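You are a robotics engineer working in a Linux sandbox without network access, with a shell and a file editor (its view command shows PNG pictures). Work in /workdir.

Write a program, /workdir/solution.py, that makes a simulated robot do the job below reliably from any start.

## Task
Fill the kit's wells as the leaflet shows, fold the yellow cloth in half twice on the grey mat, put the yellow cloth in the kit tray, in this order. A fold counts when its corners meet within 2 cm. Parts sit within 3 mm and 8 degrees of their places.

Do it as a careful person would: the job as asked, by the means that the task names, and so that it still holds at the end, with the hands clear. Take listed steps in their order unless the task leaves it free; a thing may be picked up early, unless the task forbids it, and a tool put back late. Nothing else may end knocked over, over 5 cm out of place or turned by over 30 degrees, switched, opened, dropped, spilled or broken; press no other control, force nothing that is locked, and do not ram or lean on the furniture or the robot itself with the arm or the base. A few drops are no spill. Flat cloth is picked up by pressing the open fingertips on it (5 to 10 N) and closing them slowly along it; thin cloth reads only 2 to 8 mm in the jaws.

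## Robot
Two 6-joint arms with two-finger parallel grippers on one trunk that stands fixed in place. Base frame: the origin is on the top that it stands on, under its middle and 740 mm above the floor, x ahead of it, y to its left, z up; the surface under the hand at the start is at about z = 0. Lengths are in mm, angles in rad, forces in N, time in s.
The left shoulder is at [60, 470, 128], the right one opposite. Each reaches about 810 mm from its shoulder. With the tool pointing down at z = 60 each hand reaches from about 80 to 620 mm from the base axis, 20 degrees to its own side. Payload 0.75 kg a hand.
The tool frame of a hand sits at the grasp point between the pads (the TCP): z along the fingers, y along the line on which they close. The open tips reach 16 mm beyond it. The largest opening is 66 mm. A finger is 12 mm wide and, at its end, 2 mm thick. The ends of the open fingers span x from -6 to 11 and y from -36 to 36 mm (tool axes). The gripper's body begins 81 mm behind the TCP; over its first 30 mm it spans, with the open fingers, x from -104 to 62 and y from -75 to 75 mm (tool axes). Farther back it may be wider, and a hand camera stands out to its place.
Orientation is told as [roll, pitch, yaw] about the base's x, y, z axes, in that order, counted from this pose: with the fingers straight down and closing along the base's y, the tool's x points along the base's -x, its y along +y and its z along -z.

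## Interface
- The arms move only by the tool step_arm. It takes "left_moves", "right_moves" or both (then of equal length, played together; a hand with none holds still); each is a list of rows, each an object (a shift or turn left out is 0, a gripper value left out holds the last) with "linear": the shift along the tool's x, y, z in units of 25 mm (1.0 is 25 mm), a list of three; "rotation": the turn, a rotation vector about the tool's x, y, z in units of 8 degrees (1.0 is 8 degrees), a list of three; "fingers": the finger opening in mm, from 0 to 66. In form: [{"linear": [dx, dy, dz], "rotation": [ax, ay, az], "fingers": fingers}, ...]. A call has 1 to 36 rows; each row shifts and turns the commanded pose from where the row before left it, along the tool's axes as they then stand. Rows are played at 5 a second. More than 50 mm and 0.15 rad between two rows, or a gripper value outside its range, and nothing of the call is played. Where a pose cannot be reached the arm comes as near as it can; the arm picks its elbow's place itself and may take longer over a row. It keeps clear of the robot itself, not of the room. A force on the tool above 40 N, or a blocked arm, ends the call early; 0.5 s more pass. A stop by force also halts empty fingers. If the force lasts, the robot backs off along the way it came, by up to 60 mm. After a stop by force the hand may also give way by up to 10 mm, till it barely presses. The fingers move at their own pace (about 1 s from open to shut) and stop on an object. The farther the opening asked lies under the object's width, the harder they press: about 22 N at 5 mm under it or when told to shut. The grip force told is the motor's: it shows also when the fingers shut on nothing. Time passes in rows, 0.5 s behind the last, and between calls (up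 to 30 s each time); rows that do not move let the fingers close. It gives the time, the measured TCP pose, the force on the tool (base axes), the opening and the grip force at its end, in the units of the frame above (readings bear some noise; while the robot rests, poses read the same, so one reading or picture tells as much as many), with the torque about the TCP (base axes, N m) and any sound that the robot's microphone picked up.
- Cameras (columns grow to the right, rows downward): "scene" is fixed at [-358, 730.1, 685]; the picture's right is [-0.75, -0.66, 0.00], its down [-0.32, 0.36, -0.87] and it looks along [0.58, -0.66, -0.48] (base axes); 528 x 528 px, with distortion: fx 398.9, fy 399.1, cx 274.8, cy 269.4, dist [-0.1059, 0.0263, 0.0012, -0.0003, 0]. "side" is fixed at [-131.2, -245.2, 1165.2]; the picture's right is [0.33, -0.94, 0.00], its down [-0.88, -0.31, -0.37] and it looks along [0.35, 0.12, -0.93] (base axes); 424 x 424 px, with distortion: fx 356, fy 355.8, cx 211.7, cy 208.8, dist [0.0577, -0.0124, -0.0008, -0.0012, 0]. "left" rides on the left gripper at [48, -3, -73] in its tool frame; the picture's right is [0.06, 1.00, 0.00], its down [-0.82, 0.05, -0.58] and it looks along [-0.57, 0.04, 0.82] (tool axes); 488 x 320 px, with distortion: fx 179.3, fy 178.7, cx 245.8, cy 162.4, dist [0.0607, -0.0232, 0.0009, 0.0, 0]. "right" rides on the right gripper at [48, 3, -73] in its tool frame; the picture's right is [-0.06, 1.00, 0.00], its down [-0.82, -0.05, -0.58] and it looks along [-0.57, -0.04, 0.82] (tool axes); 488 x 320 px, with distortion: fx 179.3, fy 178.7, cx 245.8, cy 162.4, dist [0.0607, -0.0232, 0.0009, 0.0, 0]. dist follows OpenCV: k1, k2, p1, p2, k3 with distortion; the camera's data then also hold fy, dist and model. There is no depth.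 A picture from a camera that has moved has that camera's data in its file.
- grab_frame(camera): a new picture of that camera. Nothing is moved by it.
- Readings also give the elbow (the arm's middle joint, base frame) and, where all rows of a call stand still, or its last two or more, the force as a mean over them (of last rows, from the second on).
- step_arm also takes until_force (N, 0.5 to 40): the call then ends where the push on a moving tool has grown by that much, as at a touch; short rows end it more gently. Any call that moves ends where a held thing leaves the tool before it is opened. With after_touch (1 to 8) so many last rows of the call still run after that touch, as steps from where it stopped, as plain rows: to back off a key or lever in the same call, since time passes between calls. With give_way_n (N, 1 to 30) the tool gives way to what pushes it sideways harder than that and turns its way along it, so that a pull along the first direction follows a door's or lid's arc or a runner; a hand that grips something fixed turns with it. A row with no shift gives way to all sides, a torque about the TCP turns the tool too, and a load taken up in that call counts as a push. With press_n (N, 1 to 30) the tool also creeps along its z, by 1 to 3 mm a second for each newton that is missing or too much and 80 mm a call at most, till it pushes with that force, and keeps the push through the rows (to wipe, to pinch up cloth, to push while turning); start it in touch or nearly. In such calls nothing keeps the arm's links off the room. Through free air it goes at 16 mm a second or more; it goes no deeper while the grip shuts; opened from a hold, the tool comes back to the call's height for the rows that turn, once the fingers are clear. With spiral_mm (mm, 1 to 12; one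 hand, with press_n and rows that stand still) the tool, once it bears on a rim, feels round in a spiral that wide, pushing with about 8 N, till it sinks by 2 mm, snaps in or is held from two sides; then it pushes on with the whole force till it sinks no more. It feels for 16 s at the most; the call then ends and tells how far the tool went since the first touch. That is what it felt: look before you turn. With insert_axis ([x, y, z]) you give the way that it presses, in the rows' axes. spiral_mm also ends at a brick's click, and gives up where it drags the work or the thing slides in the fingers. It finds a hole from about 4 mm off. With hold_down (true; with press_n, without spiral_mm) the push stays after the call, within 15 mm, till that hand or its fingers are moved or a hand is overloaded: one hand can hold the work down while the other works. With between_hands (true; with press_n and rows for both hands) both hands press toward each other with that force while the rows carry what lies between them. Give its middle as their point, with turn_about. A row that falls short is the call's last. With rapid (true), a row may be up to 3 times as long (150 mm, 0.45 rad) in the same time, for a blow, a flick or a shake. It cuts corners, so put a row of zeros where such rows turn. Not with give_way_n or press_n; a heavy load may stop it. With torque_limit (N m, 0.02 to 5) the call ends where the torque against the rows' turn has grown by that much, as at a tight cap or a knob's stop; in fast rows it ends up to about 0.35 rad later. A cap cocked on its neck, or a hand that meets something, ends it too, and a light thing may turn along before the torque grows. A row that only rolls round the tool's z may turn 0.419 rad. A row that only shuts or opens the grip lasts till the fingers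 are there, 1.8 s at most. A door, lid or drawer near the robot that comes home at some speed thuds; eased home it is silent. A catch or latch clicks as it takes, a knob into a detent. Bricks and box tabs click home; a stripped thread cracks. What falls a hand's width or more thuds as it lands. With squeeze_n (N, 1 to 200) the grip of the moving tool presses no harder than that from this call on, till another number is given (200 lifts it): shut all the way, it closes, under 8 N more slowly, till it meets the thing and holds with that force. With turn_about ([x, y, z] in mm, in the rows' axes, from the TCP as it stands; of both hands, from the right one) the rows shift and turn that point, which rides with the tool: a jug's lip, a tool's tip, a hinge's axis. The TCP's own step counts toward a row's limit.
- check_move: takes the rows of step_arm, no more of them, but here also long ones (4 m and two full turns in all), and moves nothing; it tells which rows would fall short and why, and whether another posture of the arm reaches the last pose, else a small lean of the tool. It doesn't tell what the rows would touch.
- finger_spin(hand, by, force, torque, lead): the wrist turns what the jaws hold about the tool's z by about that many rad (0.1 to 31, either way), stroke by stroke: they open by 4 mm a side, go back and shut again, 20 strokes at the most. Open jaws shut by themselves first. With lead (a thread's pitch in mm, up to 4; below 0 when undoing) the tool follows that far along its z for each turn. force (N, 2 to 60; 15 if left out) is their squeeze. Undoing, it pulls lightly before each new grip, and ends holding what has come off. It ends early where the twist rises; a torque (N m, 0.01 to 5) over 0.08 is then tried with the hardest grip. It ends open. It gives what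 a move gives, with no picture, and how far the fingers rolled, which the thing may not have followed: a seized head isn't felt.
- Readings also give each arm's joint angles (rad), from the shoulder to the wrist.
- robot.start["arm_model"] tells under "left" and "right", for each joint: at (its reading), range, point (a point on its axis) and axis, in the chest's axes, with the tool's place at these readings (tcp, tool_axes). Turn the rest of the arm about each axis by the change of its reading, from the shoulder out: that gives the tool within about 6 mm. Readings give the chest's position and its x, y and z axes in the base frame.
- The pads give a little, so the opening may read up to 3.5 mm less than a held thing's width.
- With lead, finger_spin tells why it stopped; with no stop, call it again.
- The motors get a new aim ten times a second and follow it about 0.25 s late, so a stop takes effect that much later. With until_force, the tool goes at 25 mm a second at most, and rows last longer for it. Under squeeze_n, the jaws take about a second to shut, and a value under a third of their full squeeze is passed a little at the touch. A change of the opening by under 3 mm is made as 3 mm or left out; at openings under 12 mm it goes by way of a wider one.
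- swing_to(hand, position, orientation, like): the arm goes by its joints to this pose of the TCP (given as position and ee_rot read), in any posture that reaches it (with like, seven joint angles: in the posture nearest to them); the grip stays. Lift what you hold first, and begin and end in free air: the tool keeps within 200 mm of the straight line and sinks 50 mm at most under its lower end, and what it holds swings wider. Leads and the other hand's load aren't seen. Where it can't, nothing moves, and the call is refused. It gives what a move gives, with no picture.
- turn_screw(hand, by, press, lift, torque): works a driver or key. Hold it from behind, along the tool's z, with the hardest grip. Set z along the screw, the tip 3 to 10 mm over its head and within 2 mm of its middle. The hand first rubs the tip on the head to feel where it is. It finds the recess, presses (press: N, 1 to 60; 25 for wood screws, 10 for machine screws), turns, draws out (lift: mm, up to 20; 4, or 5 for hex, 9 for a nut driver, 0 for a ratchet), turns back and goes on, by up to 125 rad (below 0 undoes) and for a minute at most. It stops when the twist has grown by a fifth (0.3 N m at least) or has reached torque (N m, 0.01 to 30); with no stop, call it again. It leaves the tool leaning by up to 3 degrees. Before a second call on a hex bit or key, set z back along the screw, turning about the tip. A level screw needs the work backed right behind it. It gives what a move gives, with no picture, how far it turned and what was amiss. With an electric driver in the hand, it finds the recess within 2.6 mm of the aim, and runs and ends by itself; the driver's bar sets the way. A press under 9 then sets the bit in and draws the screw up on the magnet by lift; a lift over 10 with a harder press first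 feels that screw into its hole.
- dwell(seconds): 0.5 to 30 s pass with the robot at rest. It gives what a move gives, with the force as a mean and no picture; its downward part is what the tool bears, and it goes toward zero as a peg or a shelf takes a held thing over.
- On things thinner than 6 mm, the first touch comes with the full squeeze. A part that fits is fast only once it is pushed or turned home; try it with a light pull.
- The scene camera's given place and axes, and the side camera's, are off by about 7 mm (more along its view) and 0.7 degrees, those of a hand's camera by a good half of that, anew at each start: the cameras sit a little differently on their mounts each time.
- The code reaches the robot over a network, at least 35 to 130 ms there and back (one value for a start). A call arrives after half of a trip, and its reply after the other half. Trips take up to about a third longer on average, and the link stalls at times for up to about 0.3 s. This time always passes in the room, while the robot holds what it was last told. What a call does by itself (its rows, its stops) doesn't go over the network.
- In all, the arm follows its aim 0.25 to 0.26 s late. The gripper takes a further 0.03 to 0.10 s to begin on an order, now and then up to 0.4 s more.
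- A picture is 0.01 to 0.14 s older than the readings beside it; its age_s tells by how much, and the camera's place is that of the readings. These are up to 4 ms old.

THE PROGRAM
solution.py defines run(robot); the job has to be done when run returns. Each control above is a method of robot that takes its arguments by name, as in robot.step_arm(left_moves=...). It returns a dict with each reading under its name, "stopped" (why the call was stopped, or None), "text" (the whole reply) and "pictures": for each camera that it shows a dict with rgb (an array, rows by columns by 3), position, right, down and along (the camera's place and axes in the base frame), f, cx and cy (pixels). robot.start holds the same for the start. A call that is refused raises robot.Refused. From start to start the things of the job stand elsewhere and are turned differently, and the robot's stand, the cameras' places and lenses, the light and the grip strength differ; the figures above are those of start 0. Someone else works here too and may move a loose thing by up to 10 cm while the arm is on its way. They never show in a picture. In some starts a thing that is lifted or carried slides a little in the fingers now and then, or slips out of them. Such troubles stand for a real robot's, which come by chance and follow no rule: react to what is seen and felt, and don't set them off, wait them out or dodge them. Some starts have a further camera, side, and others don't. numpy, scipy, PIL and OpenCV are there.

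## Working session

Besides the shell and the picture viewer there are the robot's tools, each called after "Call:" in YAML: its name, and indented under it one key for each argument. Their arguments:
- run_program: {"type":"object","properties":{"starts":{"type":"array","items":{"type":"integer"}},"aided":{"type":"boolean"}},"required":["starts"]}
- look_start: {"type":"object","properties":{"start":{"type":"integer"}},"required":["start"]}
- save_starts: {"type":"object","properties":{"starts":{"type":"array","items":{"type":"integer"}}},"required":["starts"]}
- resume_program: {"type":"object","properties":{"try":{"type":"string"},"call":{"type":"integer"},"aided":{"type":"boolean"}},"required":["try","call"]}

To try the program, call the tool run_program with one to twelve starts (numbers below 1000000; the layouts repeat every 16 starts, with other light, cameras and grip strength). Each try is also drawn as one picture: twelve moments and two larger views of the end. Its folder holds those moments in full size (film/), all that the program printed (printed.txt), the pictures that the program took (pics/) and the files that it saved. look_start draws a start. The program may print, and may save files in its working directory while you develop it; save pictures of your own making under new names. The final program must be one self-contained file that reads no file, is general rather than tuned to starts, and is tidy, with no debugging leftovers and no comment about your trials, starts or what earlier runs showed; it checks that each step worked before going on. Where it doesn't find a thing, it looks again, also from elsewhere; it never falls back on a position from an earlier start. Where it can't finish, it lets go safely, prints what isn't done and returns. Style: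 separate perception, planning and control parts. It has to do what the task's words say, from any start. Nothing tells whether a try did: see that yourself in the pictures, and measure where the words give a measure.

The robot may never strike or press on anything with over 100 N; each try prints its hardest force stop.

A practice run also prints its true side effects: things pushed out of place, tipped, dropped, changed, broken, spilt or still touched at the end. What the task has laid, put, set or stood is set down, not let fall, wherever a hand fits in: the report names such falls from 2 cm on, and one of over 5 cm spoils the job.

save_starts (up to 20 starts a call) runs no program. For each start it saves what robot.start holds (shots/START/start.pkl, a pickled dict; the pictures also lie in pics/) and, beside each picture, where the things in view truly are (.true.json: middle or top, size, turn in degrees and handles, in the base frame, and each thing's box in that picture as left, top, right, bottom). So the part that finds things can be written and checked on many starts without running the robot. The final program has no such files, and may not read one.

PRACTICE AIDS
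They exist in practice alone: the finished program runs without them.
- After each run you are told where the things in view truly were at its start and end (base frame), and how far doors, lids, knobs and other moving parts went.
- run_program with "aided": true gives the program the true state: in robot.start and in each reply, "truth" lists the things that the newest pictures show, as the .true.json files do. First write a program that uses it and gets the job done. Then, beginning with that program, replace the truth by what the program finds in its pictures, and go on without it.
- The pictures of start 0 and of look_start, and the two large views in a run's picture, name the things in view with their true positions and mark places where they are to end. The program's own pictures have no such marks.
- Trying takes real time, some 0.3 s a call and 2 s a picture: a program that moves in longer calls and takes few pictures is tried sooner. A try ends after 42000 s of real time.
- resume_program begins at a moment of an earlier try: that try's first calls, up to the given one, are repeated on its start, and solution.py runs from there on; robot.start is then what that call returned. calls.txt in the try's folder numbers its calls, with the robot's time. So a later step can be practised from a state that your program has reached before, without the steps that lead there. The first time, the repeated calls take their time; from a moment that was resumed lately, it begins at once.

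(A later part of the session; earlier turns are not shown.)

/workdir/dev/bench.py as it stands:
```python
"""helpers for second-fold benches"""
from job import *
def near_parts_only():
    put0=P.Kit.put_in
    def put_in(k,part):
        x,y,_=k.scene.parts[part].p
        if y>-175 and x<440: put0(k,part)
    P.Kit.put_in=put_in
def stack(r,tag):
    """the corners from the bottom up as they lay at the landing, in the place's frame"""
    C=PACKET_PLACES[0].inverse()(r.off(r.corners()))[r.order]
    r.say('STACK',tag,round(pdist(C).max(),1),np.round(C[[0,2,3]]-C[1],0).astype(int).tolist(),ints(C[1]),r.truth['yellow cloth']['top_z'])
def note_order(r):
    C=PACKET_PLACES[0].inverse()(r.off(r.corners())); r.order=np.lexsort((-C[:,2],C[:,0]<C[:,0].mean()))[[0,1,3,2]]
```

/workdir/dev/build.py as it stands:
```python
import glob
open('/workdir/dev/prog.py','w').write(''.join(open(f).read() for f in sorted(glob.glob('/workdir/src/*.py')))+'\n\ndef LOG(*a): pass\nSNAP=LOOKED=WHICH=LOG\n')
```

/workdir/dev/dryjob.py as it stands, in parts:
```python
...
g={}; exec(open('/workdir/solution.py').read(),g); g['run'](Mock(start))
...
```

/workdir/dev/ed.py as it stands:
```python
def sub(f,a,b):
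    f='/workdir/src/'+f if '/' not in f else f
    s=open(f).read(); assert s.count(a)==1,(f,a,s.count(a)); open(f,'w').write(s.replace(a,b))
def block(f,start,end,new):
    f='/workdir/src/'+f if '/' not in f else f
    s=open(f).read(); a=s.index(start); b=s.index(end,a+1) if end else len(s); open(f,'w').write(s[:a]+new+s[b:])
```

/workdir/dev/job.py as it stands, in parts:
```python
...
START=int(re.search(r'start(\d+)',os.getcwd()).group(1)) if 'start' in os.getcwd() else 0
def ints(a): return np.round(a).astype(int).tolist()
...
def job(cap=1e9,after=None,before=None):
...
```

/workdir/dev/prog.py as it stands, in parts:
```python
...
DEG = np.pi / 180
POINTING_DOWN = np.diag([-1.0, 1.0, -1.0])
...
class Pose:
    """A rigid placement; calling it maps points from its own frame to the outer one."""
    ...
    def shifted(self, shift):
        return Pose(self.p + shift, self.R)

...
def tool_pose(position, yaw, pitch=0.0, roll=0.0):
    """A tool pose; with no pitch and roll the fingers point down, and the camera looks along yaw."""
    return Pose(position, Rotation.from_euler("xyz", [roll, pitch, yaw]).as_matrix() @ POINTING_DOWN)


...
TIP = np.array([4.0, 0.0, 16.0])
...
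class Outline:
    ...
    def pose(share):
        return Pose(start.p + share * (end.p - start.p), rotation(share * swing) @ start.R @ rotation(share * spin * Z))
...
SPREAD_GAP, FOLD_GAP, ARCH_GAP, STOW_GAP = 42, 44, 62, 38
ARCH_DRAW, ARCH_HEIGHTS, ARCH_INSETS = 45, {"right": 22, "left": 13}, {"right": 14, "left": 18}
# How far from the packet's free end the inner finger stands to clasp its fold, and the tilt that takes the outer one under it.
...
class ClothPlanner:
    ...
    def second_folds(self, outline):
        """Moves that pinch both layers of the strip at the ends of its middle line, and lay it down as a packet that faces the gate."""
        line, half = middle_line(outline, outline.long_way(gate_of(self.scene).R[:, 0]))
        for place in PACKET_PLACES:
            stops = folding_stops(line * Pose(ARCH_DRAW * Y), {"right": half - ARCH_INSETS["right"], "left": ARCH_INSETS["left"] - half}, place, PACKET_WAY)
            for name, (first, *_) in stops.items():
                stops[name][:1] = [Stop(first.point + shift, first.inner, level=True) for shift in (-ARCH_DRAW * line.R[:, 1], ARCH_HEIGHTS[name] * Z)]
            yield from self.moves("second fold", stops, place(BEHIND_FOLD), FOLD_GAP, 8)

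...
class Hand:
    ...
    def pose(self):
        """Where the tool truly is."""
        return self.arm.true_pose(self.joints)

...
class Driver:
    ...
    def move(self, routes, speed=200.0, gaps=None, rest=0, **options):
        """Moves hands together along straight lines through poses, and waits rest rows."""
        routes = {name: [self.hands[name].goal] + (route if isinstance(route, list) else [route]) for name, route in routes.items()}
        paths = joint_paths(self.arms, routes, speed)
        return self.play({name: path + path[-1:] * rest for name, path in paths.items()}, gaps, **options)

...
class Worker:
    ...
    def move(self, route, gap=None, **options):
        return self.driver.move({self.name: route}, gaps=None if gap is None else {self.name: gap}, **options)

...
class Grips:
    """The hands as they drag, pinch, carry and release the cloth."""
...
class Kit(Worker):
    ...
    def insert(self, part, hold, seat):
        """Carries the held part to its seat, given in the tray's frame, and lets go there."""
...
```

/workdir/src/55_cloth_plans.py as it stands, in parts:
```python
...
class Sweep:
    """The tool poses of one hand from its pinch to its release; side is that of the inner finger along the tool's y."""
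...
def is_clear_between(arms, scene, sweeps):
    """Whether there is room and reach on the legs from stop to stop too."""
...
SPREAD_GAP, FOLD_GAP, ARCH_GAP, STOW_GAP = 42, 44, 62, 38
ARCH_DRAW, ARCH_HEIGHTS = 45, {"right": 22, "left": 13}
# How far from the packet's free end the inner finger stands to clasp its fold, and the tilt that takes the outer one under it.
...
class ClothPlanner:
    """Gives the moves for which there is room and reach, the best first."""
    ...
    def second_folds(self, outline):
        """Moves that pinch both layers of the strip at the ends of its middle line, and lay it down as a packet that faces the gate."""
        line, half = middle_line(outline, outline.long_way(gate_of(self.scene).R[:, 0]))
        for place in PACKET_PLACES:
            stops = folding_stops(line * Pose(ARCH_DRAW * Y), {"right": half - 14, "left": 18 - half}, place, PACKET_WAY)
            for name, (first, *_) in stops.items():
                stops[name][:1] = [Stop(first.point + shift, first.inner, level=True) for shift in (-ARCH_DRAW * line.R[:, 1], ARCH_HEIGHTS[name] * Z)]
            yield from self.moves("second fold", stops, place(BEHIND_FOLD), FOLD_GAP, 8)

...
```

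View /tmp/s.png

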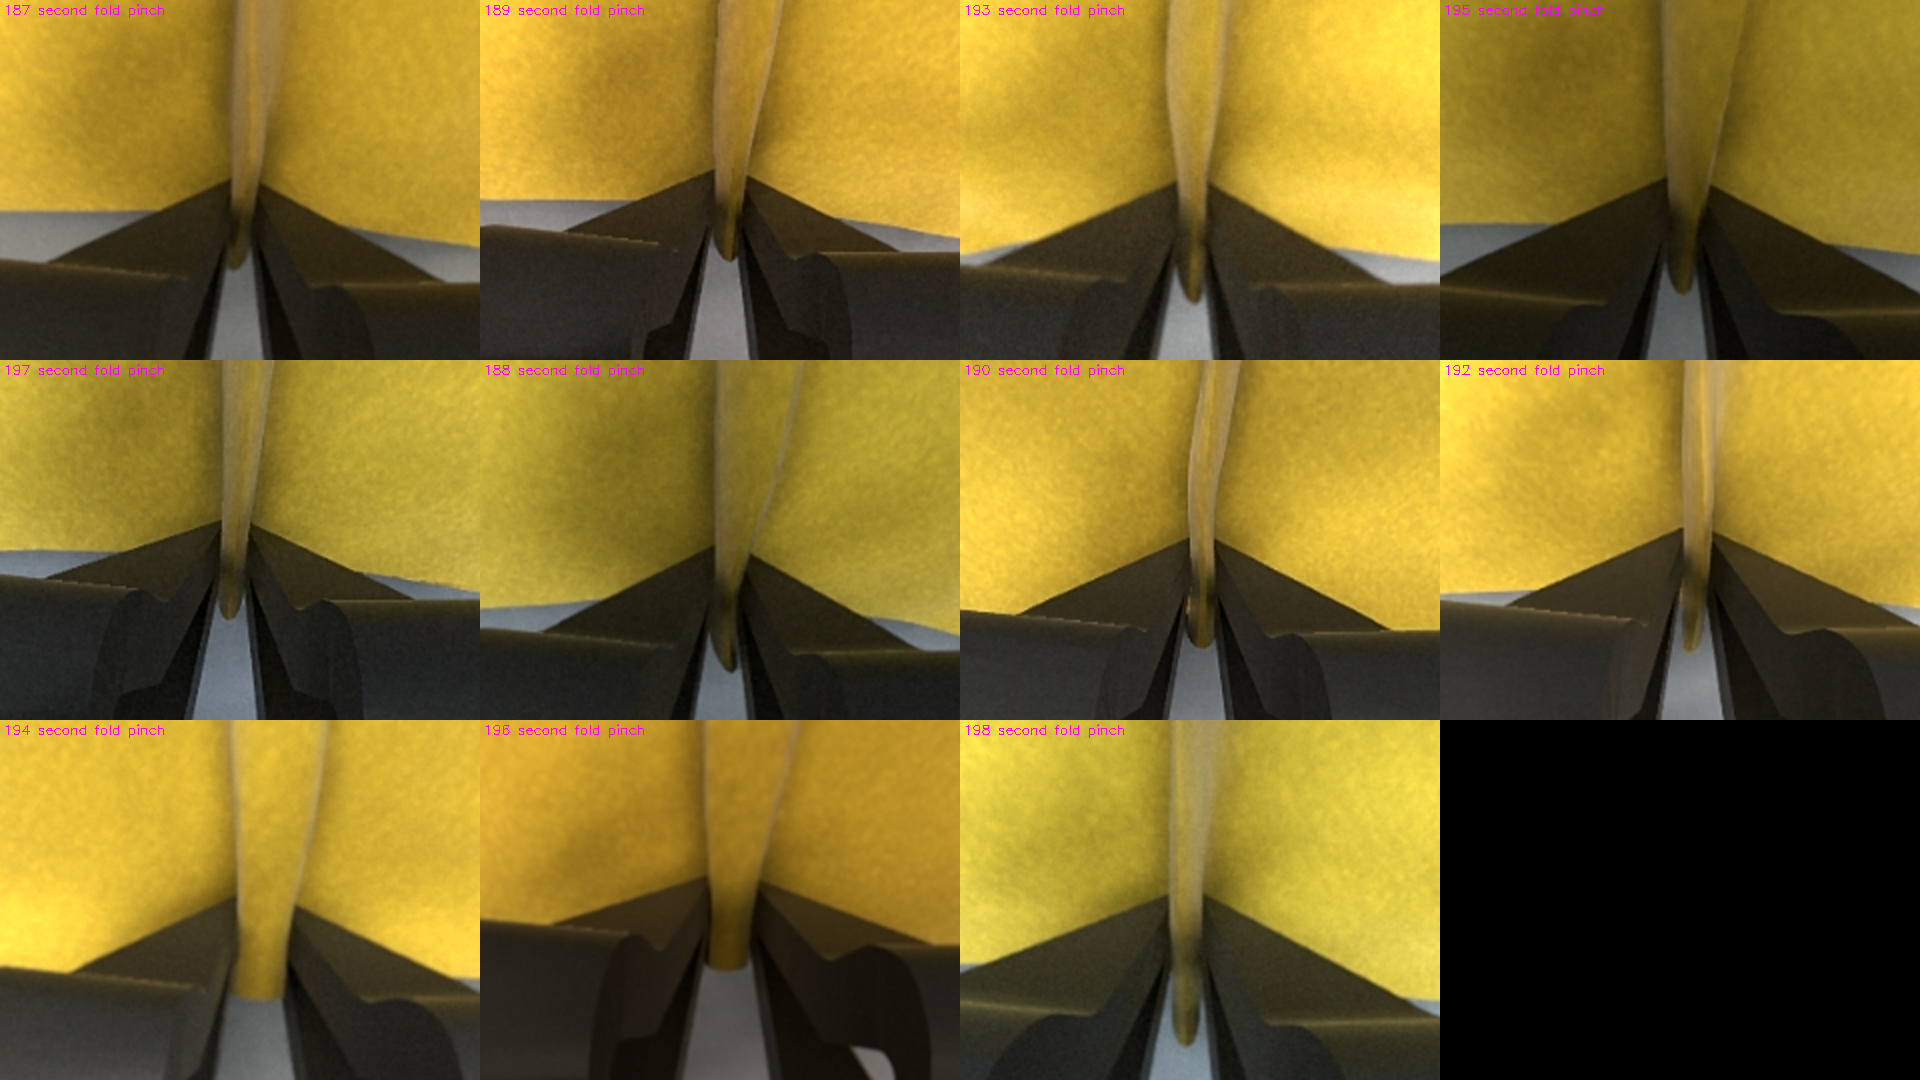

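```bash
cd /workdir && cat dev/dryjob.py dev/mock.py; sed -n 1,225p src/50_paths.py
```

```text
"""dryjob.py START: solution.py under its harness on the mock, with made-up outlines"""
import sys,os,json,glob; sys.path.insert(0,'/workdir/dev')
N=int(sys.argv[1]); os.makedirs(f'/tmp/dry_start{N}',exist_ok=True); os.chdir(f'/tmp/dry_start{N}')
from mock import *
k=N%16; arms,sc=pickle.load(open('/workdir/dev/scenes.pkl','rb'))[2]; sc.parts={p:sc.tray*p.well for p in PARTS}; sc.seated=list(PARTS)
start=pickle.load(open(f'/workdir/shots/2/start.pkl','rb'))
start['truth']=[t for f in glob.glob(f'/workdir/shots/2/pics/*.true.json') for t in (lambda j: j if isinstance(j,list) else j.get('things',j.get('truth')))(json.load(open(f)))]
sq=ClothPlanner(arms,sc).square; flat=outline_of(sq*Pose([-25,-20,0])*placed(0,0,.3),148,148)
strip=outline_of(STRIP_PLACES[0]*Pose(-54*X),74,148); packet=outline_of(PACKET_PLACES[0]*Pose(-60*X),72,74)
heap=outline_of(sq*Pose([-75,-70,0]),70,70); after=dict(pull=flat,peel=outline_of(placed(297,304,80*DEG),148,76),shift=outline_of(placed(230,140,64*DEG),148,76),smooth=outline_of(gate_of(sc)*Pose([-115,-10,0]),74,74),stow=outline_of(sc.tray*Pose(-32*X),74,74)); after.update({'first fold':strip,'second fold':packet})
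def survey(d):
    for n,h in d.hands.items(): h.arm=d.arms[n]=arms[n]
    d.move(PARKS); return sc,heap
last=[heap]; make0=Cloth.make
def make(c,m): make0(c,m); last[0]=after.get(m.kind,flat)
Cloth.make=make; P.survey=survey; Kit.fill=Kit.check_tray=lambda k: None; P.Outline=lambda *a: copy.copy(last[0])
g={}; exec(open('/workdir/solution.py').read(),g); g['run'](Mock(start))
print(''.join(l[:170].rstrip()+'\n' for l in open('log.txt') if not any(w in l for w in ('touch','PULL','pinched'))))
"""kinematic stand-in for the robot, to find exceptions without a sim"""
import sys,pickle,copy; sys.path.insert(0,'/workdir/dev')
import numpy as np
import prog as P
from prog import *
class Mock:
    class Refused(Exception): pass
    def __init__(s,start):
        s.start=start; s.t=0; s.pose={}; s.gap={}; s.mount={}
        for n in ('left','right'):
            r,p,y=start[n+'_ee_rot']; s.pose[n]=tool_pose(start[n+'_position'],y,p,r); s.gap[n]=66.; s.mount[n]=s.pose[n].inverse()*View(start['pictures'][n]).read_pose
    def reply(s):
        d=dict(time=s.t,stopped=None,text='')
        for n,p in s.pose.items():
            d.update({n+'_position':p.p.tolist(),n+'_ee_rot':Rotation.from_matrix(p.R@POINTING_DOWN).as_euler('xyz').tolist(),n+'_finger_gap':max(s.gap[n],5.),n+'_wrist_force':[0,0,0],n+'_gripper_force':30*(s.gap[n]<5)})
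        return d
    def step_arm(s,**kw):
        for n in s.pose:
            rows=kw.get(n+'_moves',[]); assert len(rows)<=36
            for row in rows:
                l,a=np.array(row.get('linear',[0,0,0.]))*25,np.array(row.get('rotation',[0,0,0.]))*8*DEG; assert norm(l)<=50 and norm(a)<=.15
                s.pose[n]=s.pose[n]*Pose(l,rotation(a)); s.gap[n]=row.get('fingers',s.gap[n])
        s.t+=.5+.2*max(len(kw.get(n+'_moves',[])) for n in s.pose); return s.reply()
    def swing_to(s,hand,position,orientation): s.pose[hand]=tool_pose(position,*orientation[::-1]); return s.reply()
    def dwell(s,seconds): return s.reply()
    def grab_frame(s,camera):
        pic=dict(s.start['pictures'][camera])
        if camera in s.pose:
            c=s.pose[camera]*s.mount[camera]; pic.update(position=c.p.tolist(),right=c.R[:,0].tolist(),down=c.R[:,1].tolist(),along=c.R[:,2].tolist())
        return dict(s.reply(),pictures={camera:pic})
def outline_of(pose,hx,hy):
    o=Outline.__new__(Outline); o.origin=at_height(pose.p,1.5)-[400,400,0]; tips=pose([[-hx,-hy,0],[hx,-hy,0],[hx,hy,0],[-hx,hy,0]])
    o.mask=cv2.fillPoly(np.zeros((800,800),np.uint8),[np.int32(np.rint((tips-o.origin)[:,:2]))],1); c=cv2.findContours(o.mask,cv2.RETR_EXTERNAL,cv2.CHAIN_APPROX_NONE)[0][0]
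    o.area=cv2.contourArea(c); o.centre=pose.p; o.points=o.origin*[1,1,0]+o.evened(c[::-1,0]); o.sure=np.ones(len(o.points),bool); o.has_moved=lambda v: False
    return o


# ======================================================================================
# Planning: paths
# ======================================================================================

def between(arm, start, end):
    """A function that gives the poses on the straight way from start (0) to end (1), and the turn on it.

    The tool spins about its own axis the way round that the wrist allows.
    """
    swing = np.cross(start.R[:, 2], end.R[:, 2])
    swing = unit(swing) * np.arctan2(norm(swing), start.R[:, 2] @ end.R[:, 2])
    spin = rotation_vector((rotation(swing) @ start.R).T @ end.R)[2]
    first, last = arm.joints(start), arm.joints(end)
    allowed = (last[5] - first[5]) - (last[0] - first[0])
    spin += 2 * np.pi * np.round((allowed - spin) / (2 * np.pi))

    def pose(share):
        return Pose(start.p + share * (end.p - start.p), rotation(share * swing) @ start.R @ rotation(share * spin * Z))
    return pose, np.hypot(norm(swing), spin)


def nearest_on_path(poses, point):
    """The pose on the lines through these poses that lies nearest to a point."""
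    options = []
    for start, end in zip(poses, poses[1:]):
        line = end.p - start.p
        share = np.clip((point - start.p) @ line / max(line @ line, 1e-9), 0, 1)
        options.append(Pose(start.p + share * line, start.R @ rotation(share * rotation_vector(start.R.T @ end.R))))
    return min(options, key=lambda pose: norm(pose.p - point))


def joint_paths(arms, routes, speed):
    """Joint angles for each row of routes that are passed together, leg by leg, easing in and out."""
    count = max(len(route) for route in routes.values())
    routes = {name: route + route[-1:] * (count - len(route)) for name, route in routes.items()}
    legs, rows = [], []
    for index in range(count - 1):
        ways = {name: between(arms[name], *route[index:index + 2]) for name, route in routes.items()}
        length = max(norm(route[index + 1].p - route[index].p) for route in routes.values())
        legs.append({name: way[0] for name, way in ways.items()})
        rows.append(max(length / min(speed / 5, 42), max(way[1] for way in ways.values()) / 0.12, 1e-6))
    ends = np.r_[0, np.cumsum(rows)]
    pace = np.ones(int(np.ceil(ends[-1])) + (ends[-1] > 1))
    pace[[0, -1]] = 0.5
    paths = {name: [] for name in routes}
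    for time in np.cumsum(pace) / pace.sum() * ends[-1]:
        index = min(np.searchsorted(ends, time) - 1, count - 2)
        for name, path in paths.items():
            path.append(arms[name].joints(legs[index][name]((time - ends[index]) / rows[index])))
    return paths


# ======================================================================================
# Planning: keeping clear of things
# ======================================================================================

# The robot's own mast and arm feet: x, y, radius and height.
ROBOT_FOOTPRINTS = [(0, 0, 51, 42), (0, 0, 45, 120), (-18, 0, 38, 600), (60, 470, 108, 18), (60, -470, 108, 18),
                    (60, 470, 80, 200), (60, -470, 80, 200)]


def round_things(scene, points, margin, without):
    """Upright cylinders, as x, y, radius and height, that make up the robot and the parts within a margin of the points."""
    discs = list(ROBOT_FOOTPRINTS)
    for part, pose in scene.parts.items():
        if part not in without:
            lean = norm(pose.R[:2, 2])
            for z in np.linspace(part.height, 0, 9):
                radius = max(part.radius_at(z - 8 * (z > 8)), 5)
                discs.append((*pose(z * Z)[:2], radius, pose(z * Z)[2] + lean * radius))
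    discs = np.array(discs, float)
    outside = np.maximum(points.min(0)[:2] - discs[:, :2], discs[:, :2] - points.max(0)[:2]).max(1)
    return discs[(outside < discs[:, 2] + margin) & (points[:, 2].min() < discs[:, 3] + margin)]


def needed_lift(scene, points, margin, without=()):
    """How far each set of points has to rise to keep a margin from all on the table."""
    flat = points.reshape(-1, 3)
    top = np.full(len(flat), -float(margin))
    if scene.tray not in without:
        on_tray = (abs(scene.tray.inverse()(flat)[:, :2]) < TRAY_RIM[:2] + margin).all(1)
        top[on_tray] = TRAY_RIM[2]
    x, y, _ = abs(scene.leaflet.inverse()(flat)).T - (margin + 4)
    top = np.maximum(top, np.where((y < LEAFLET_HALF[1]) & (x < LEAFLET_HALF[0]), LEAFLET_HEIGHT * (1 - np.maximum(x, 0) / LEAFLET_HALF[0]), -margin))
    for x, y, radius, height in round_things(scene, flat, margin, without):
        near = (flat[:, 0] - x) ** 2 + (flat[:, 1] - y) ** 2 < (radius + margin) ** 2
        top[near] = np.maximum(top[near], height)
    return np.maximum(top + margin - flat[:, 2], 0).reshape(points.shape[:-1]).max(-1)


def room_for(scene, points, without=(), most=16.0):
    """The margin, from 0 to most, that each set of points keeps from all on the table; 0 too if it dips into the table."""
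    flat = points.reshape(-1, 3)
    z = flat[:, 2]
    room = np.where(z < 0, 0, most)
    if scene.tray not in without:
        x, y, _ = local = scene.tray.inverse()(flat).T
        in_bay = np.min([TRAY_INSIDE[0] + x, FOAM_FRONT - x, TRAY_INSIDE[1] - abs(y)], 0) * (z > TRAY_FLOOR)
        room = np.minimum(room, np.maximum((abs(local.T) - TRAY_RIM).max(1), in_bay))
    x, y, _ = abs(scene.leaflet.inverse()(flat)).T - 4
    slope = LEAFLET_HEIGHT / LEAFLET_HALF[0]
    room = np.minimum(room, np.max([y - LEAFLET_HALF[1], z - LEAFLET_HEIGHT, (z - LEAFLET_HEIGHT + slope * x) / np.hypot(1, slope)], 0))
    for x, y, radius, height in round_things(scene, flat, most, without):
        room = np.minimum(room, np.maximum(np.hypot(flat[:, 0] - x, flat[:, 1] - y) - radius, z - height))
    return np.maximum(room, 0).reshape(points.shape[:-1]).min(-1)


def room_beside(other, surfaces, most=16.0):
    """The same for the margin of each of an arm's surfaces from the other arm's, both as they are and as the robot takes them."""
    distances = [cKDTree(other[kind]).query(surfaces[..., kind, :, :], distance_upper_bound=most + 15)[0].min(-1) for kind in (0, 1)]
    return np.clip(np.min(distances, 0) - 14, 0, most)


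def route_over(arm, scene, start, end, body, margin, without=(), via=None):
    """Poses from above start to above end, as low as the points of body, in the tool frame, can pass."""
    way, turn = between(arm, start, end)
    shares = np.linspace(0, 1, 3 + int(max(norm(end.p - start.p), 100 * turn) / 15))
    bend = np.zeros(3) if via is None else via
    poses = [way(share).shifted(np.sin(np.pi * share) * bend) for share in shares]
    lifts = needed_lift(scene, np.array([pose(body) for pose in poses]), margin, without)
    heights = np.array([pose.p[2] for pose in poses]) + lifts
    apart = np.maximum(abs(np.arange(len(poses))[:, None] - np.arange(len(poses))) - 2, 0)
    heights = (heights - 18 * apart).max(1)
    return [Pose(at_height(pose.p, z), pose.R) for pose, z in zip(poses, heights)]


def lowest_route(arm, scene, start, end, body, margin, without=()):
    """Of the straight route and some bent ones within reach, the one that stays lowest."""
    aside = unit(np.cross(end.p - start.p, Z))
    routes = [route_over(arm, scene, start, end, body, margin, without, bend * aside) for bend in (0, 25, -25, 50, -50, 85, -85)]

    def cost(route):
        points = np.array([pose.p for pose in route])
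        beyond_reach = min(arm.margin(arm.joints(pose)) for pose in route) < 0
        return 1e3 * beyond_reach + points[:, 2].max() + points[:, 2].mean() + 0.1 * norm(np.diff(points, axis=0)).sum()
    return min(routes, key=cost)


def swing_rows(arm, postures):
    """Joint angles for each row of a swing that takes the joints evenly from each posture to the next."""
    rows = []
    for start, end in zip(postures, postures[1:]):
        poses = [arm.read_pose(q) for q in np.linspace(start, end, 13)]
        steps = [first.inverse() * second for first, second in zip(poses, poses[1:])]
        count = 12 * max(max(norm(step.p) / 42, norm(rotation_vector(step.R)) / 0.12) for step in steps)
        rows += list(np.linspace(start, end, int(count) + 2)[1:])
    return rows


def free_swing(arm, scene, start, end, body, other):
    """The rows of a swing from one posture to another, by way of higher and drawn-back poses if room needs that."""
    def retreat(q, rise, back, ahead):
        pose = arm.true_pose(q)
        return arm.within_reach(arm.joints(pose.shifted(rise * Z + ahead * X + back * unit((arm.shoulder - pose.p) * [1, 1, 0]))))

    def room(rows):
        surfaces = np.array([arm.surfaces(q, body) for q in rows])
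        return np.min([room_for(scene, surfaces[:, 0]), room_beside(other, surfaces), surfaces[:, 0, :, 2].min(1) - 30], 0).min()

    enough, best = min(room([start, end]), 14) - 1, (-np.inf, None)
    for first, last in sorted(itertools.product([(0, 0, 0), (70, 0, 0), (70, 90, 0), (160, 0, 0), (160, 160, 0), (60, 40, 120)], repeat=2), key=np.sum):
        rows = swing_rows(arm, [start] + [retreat(q, *way) for q, way in ((start, first), (end, last)) if any(way)] + [end])
        best = max(best, (room(rows), rows), key=lambda option: option[0])
        if best[0] >= enough:
            break
    if best[0] < min(enough, 3):
        raise Hindered("there is no clear way for a hand")
    return best[1]


# ======================================================================================
# Planning: grasps
# ======================================================================================

YAWS = np.arange(-180, 180, 15) * DEG


def open_gap(part):
    return min(2 * part.radius_at(part.grip_height) + 20, FULL_GAP)


def release_gap(part):
    return max(2 * part.radius_at(part.grip_height), 2 * part.radii[-1]) + 9


def merits(arm, scene, poses, gap, without):
    """How good each tool pose is, by its room and by the arm's ease there and above it; very low if impossible."""
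    room = room_for(scene, np.array([pose(hand_points(gap)) for pose in poses]), without)
    joints = np.array([arm.joints(pose) for pose in poses])
    ease = np.array([min(arm.margin(q), arm.margin(arm.joints(pose.shifted(70 * Z)))) for q, pose in zip(joints, poses)])
    return room + 12 * np.minimum(ease, 0.35) - 1e3 * ((room < 2) | (ease < 0.03)), joints


def plan_transfer(arm, scene, part):
    """The best tool pose to grasp a standing part with, and the part's pose in its well that goes with it."""
    standing, best = scene.parts[part], (-500, None, None)
    for pitch in np.array([0, -12, 12, -25, -38, -50]) * DEG:
        grasps = [tool_pose(standing(part.grip_height * Z), yaw, pitch) * Pose(-PAD) for yaw in YAWS]
        seats = [scene.tray * part.well * placed(0, 0, yaw) for yaw in YAWS]
        hold = tool_pose(part.grip_height * Z, 0, pitch) * Pose(-PAD)
        picking, from_joints = merits(arm, scene, grasps, open_gap(part), [part])
        placing, to_joints = merits(arm, scene, [seat * hold for seat in seats], release_gap(part), [part, scene.tray])
        merit = picking[:, None] + placing - 2 * abs(from_joints[:, 5:] - to_joints[:, 5]) - 10 * abs(pitch) - 0.5 * abs(to_joints[:, 5])
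        pick, place = np.unravel_index(merit.argmax(), merit.shape)
        if merit[pick, place] > best[0]:
            best = merit[pick, place], grasps[pick], seats[place]
    if best[1] is None:
        raise Unfinished(f"the hand can't get at the {part.name}")
    return best[1:]


# Spots from which views take in all the table that the right hand works on.
SEARCH_SPOTS = np.array([(380, -380, 0), (320, -60, 0), (150, -220, 0), (260, 120, 0), (330, -540, 0), (520, -330, 0)], float)


def lookouts(arm, spot):
    """Two tool poses from which the hand's camera sees a spot of the table from different sides."""
    outward, chosen = bearing(spot - arm.shoulder), []
    for turn in (-35 * DEG, 35 * DEG):
        options = [tool_pose(at_height(spot - back * heading(outward + turn * share), 215), outward + turn * share, pitch * DEG)
                   for back, pitch, share in ((30, 5, 1), (-40, 18, 1), (-110, 32, 1), (90, -10, 1), (160, -25, 0.6), (260, -35, 0.3))]
        chosen += [pose for pose in options if arm.margin(arm.joints(pose)) > 0.08 and norm((pose.p - arm.shoulder)[:2]) > 200][:1]
    return chosen
```

```bash
cd /workdir && python3 - <<'E'
import sys; sys.path.insert(0,'dev')
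from ed import *
sub('55_cloth_plans.py','ARCH_DRAW, ARCH_HEIGHTS = 45, {"right": 22, "left": 13}','ARCH_DRAW, ARCH_HEIGHTS, ARCH_INSETS = 45, {"right": 22, "left": 13}, {"right": 14, "left": 18}')
sub('55_cloth_plans.py','{"right": half - 14, "left": 18 - half}','{"right": half - ARCH_INSETS["right"], "left": ARCH_INSETS["left"] - half}')
E
cat > exps/044.py <<'E'
import sys; sys.path.insert(0,'/workdir/dev')
from bench import *
def tilted(pose,side,deg):
    if deg is None: return pose
    roll,pitch,yaw=Rotation.from_matrix(pose.R@POINTING_DOWN).as_euler('xyz')
    return tool_pose(pose(TIP),yaw,pitch,side*deg*DEG)*Pose(-TIP)
def before(r):
    near_parts_only()
    insets,gap=(({"right":28,"left":14},44),({"right":16,"left":16},36))[START%2]
    P.ARCH_INSETS=insets; r.say('VARIANT',insets,gap)
    carry0,pinch0,folds0=P.Grips.carry,P.Grips.pinch_in_turn,P.ClothPlanner.second_folds
    def folds(p,o):
        for m in folds0(p,o): m.sweeps['right'].gap=gap; yield m
    def pinch(g,sw,f): note_order(r); pinch0(g,sw,f)
    def carry(g,sw,stops):
        if r.move.kind!='second fold' or stops.stop is not None: return carry0(g,sw,stops)
        N=None; r.say('rolls',{n:ints([s.side*Rotation.from_matrix(p.R@POINTING_DOWN).as_euler('xyz')[0]/DEG for p in s.poses[3:]]) for n,s in sw.items()})
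        for tag,left,right,speed in (('base',[N]*6,[N]*6,105),('left60',[60,60,60,30,N,N],[N]*6,105),('both45',[45,45,45,25,N,N],[45,45,45,25,N,N],105),
                                     ('left80',[80,80,70,35,N,N],[N]*6,105),('fast',[N]*6,[N]*6,205),('slow',[N]*6,[N]*6,50)):
            routes={n:[tilted(p,sw[n].side,t) for p,t in zip(sw[n].poses[3:],T)] for n,T in (('left',left),('right',right))}
            if not is_clear_between(r.d.arms,g.scene,{n:Sweep([g.hands[n].goal]+v,None,0,0,0) for n,v in routes.items()}): r.say('not clear',tag); continue
            r.d.move({n:v[0] for n,v in routes.items()},105,rest=2); stack(r,'hang')
            r.d.move({n:v[1:] for n,v in routes.items()},speed); stack(r,tag)
            r.d.move({n:[s.poses[-1].shifted(60*Z+.3*(s.poses[3].p-s.poses[-1].p)*[1,1,0]),s.poses[3].shifted(.3*(s.poses[-1].p-s.poses[3].p)*[1,1,0]),s.poses[3]] for n,s in sw.items()},105)
        r.d.move({n:s.poses[3] for n,s in sw.items()},105,rest=2); stack(r,'hang')
        carry0(g,sw,stops); stack(r,'landed')
    P.Grips.carry,P.Grips.pinch_in_turn,P.ClothPlanner.second_folds=carry,pinch,folds
def after(r,c,kind):
    if kind=='second fold': stack(r,'left'); raise TimeUp
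run=job(400,after,before)
E
cp exps/044.py solution.py; python3 dev/build.py; time python3 dev/dryjob.py 199 | tail -30
```

```text
[0 0s] VARIANT {'right': 16, 'left': 16} 36
[9 8s] LOOK none 4 [[143, 136, 5], [208, 82, 1], [188, 31, 9], [273, 187, 1]] [56, 85, 115, 123, 140, 178] 0.26 63.0 | seen 22 [140, 140, 140, 140] 0.0 0.3 not
[9 8s] MOVE pull -4 {'left': (array([231.2, 151.2,   0.1]), array([   0.,    0., -100.]), array([   0.,    0., -100.]))}
[25 28s] LOOK pull 4 [[143, 136, 5], [208, 82, 1], [188, 31, 9], [273, 187, 1]] [56, 85, 115, 123, 140, 178] 0.26 63.0 | seen 97 [296, 296, 296, 296] 0.0 0.4 ok
[25 28s] MOVE first fold -55 {'right': (array([262.6,  22.6,   0.1]), array([   0.,    0., -100.]), array([   0.,    0., -100.])), 'left': (array([187.4, 267.4,   0.1]),
[55 75s] RESULT first fold pairs [56, 85, 115, 123, 140, 178] C [[-118, -21, 5], [-34, -25, 1], [-19, -78, 9], [-44, 98, 1]] 63.0 | seen 49 [148, 148, 296, 296] 0.2 0.5 o
[55 75s] MOVE second fold -95 {'left': (array([160.6, 149.3,   0.7]), array([ 10.,  -7., -99.]), array([   0.,    0., -100.])), 'right': (array([253. ,  79.6,   1.3]), ar
[73 102s] second fold pinch [[21, -109, 5], [25, -25, 1], [78, -10, 9], [-98, -35, 1]] [[-3, -57, 10], [-3, 63, 31]] [5.0, 5.0] 63.0
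[74 106s] rolls {'left': [38, 38, 0, 0, 0, 0], 'right': [38, 18, 18, 0, 0, 0]}
[75 107s] STACK hang 178.2 [[56, 100, 4], [-120, 72, -4], [2, 85, -4]] [-38, -79, 5] 63.0
[76 111s] STACK base 178.2 [[56, 100, 4], [-120, 72, -4], [2, 85, -4]] [-38, -79, 5] 63.0
[78 117s] STACK hang 178.2 [[56, 100, 4], [-120, 72, -4], [2, 85, -4]] [-38, -79, 5] 63.0
[79 121s] STACK left60 178.2 [[56, 100, 4], [-120, 72, -4], [2, 85, -4]] [-38, -79, 5] 63.0
[81 127s] STACK hang 178.2 [[56, 100, 4], [-120, 72, -4], [2, 85, -4]] [-38, -79, 5] 63.0
[82 131s] STACK both45 178.2 [[56, 100, 4], [-120, 72, -4], [2, 85, -4]] [-38, -79, 5] 63.0
[84 137s] STACK hang 178.2 [[56, 100, 4], [-120, 72, -4], [2, 85, -4]] [-38, -79, 5] 63.0
[85 142s] STACK left80 178.2 [[56, 100, 4], [-120, 72, -4], [2, 85, -4]] [-38, -79, 5] 63.0
[87 147s] STACK hang 178.2 [[56, 100, 4], [-120, 72, -4], [2, 85, -4]] [-38, -79, 5] 63.0
[88 150s] STACK fast 178.2 [[56, 100, 4], [-120, 72, -4], [2, 85, -4]] [-38, -79, 5] 63.0
[90 155s] STACK hang 178.2 [[56, 100, 4], [-120, 72, -4], [2, 85, -4]] [-38, -79, 5] 63.0
[91 162s] STACK slow 178.2 [[56, 100, 4], [-120, 72, -4], [2, 85, -4]] [-38, -79, 5] 63.0
[93 167s] STACK hang 178.2 [[56, 100, 4], [-120, 72, -4], [2, 85, -4]] [-38, -79, 5] 63.0
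[94 171s] STACK landed 178.2 [[56, 100, 4], [-120, 72, -4], [2, 85, -4]] [-38, -79, 5] 63.0
[108 187s] RESULT second fold pairs [56, 85, 115, 123, 140, 178] C [[-38, -79, 5], [-35, 6, 1], [18, 21, 9], [-158, -7, 1]] 63.0 | seen 24 [144, 144, 148, 148] 0.3 0.5 ok
[108 187s] STACK left 178.2 [[56, 100, 4], [-120, 72, -4], [2, 85, -4]] [-38, -79, 5] 63.0
[108 187s] time up
[108 187s] real 4

real	0m4.352s
user	0m4.375s
sys	0m0.145s
```

```bash
cd /workdir && sed -i "s/('fast',\[N\]\*6,\[N\]\*6,205)/('left0',[0]*6,[N]*6,105),('fast',[N]*6,[N]*6,205)/" exps/044.py && cp exps/044.py solution.py && python3 dev/dryjob.py 200 | grep -E "rolls|not clear|time up|Error|left0"
```

```text
[74 106s] rolls {'right': [38, 38, 18, 0, 0, 0], 'left': [38, 38, 0, 0, 0, 0]}
[86 145s] not clear left0
[108 185s] time up
```

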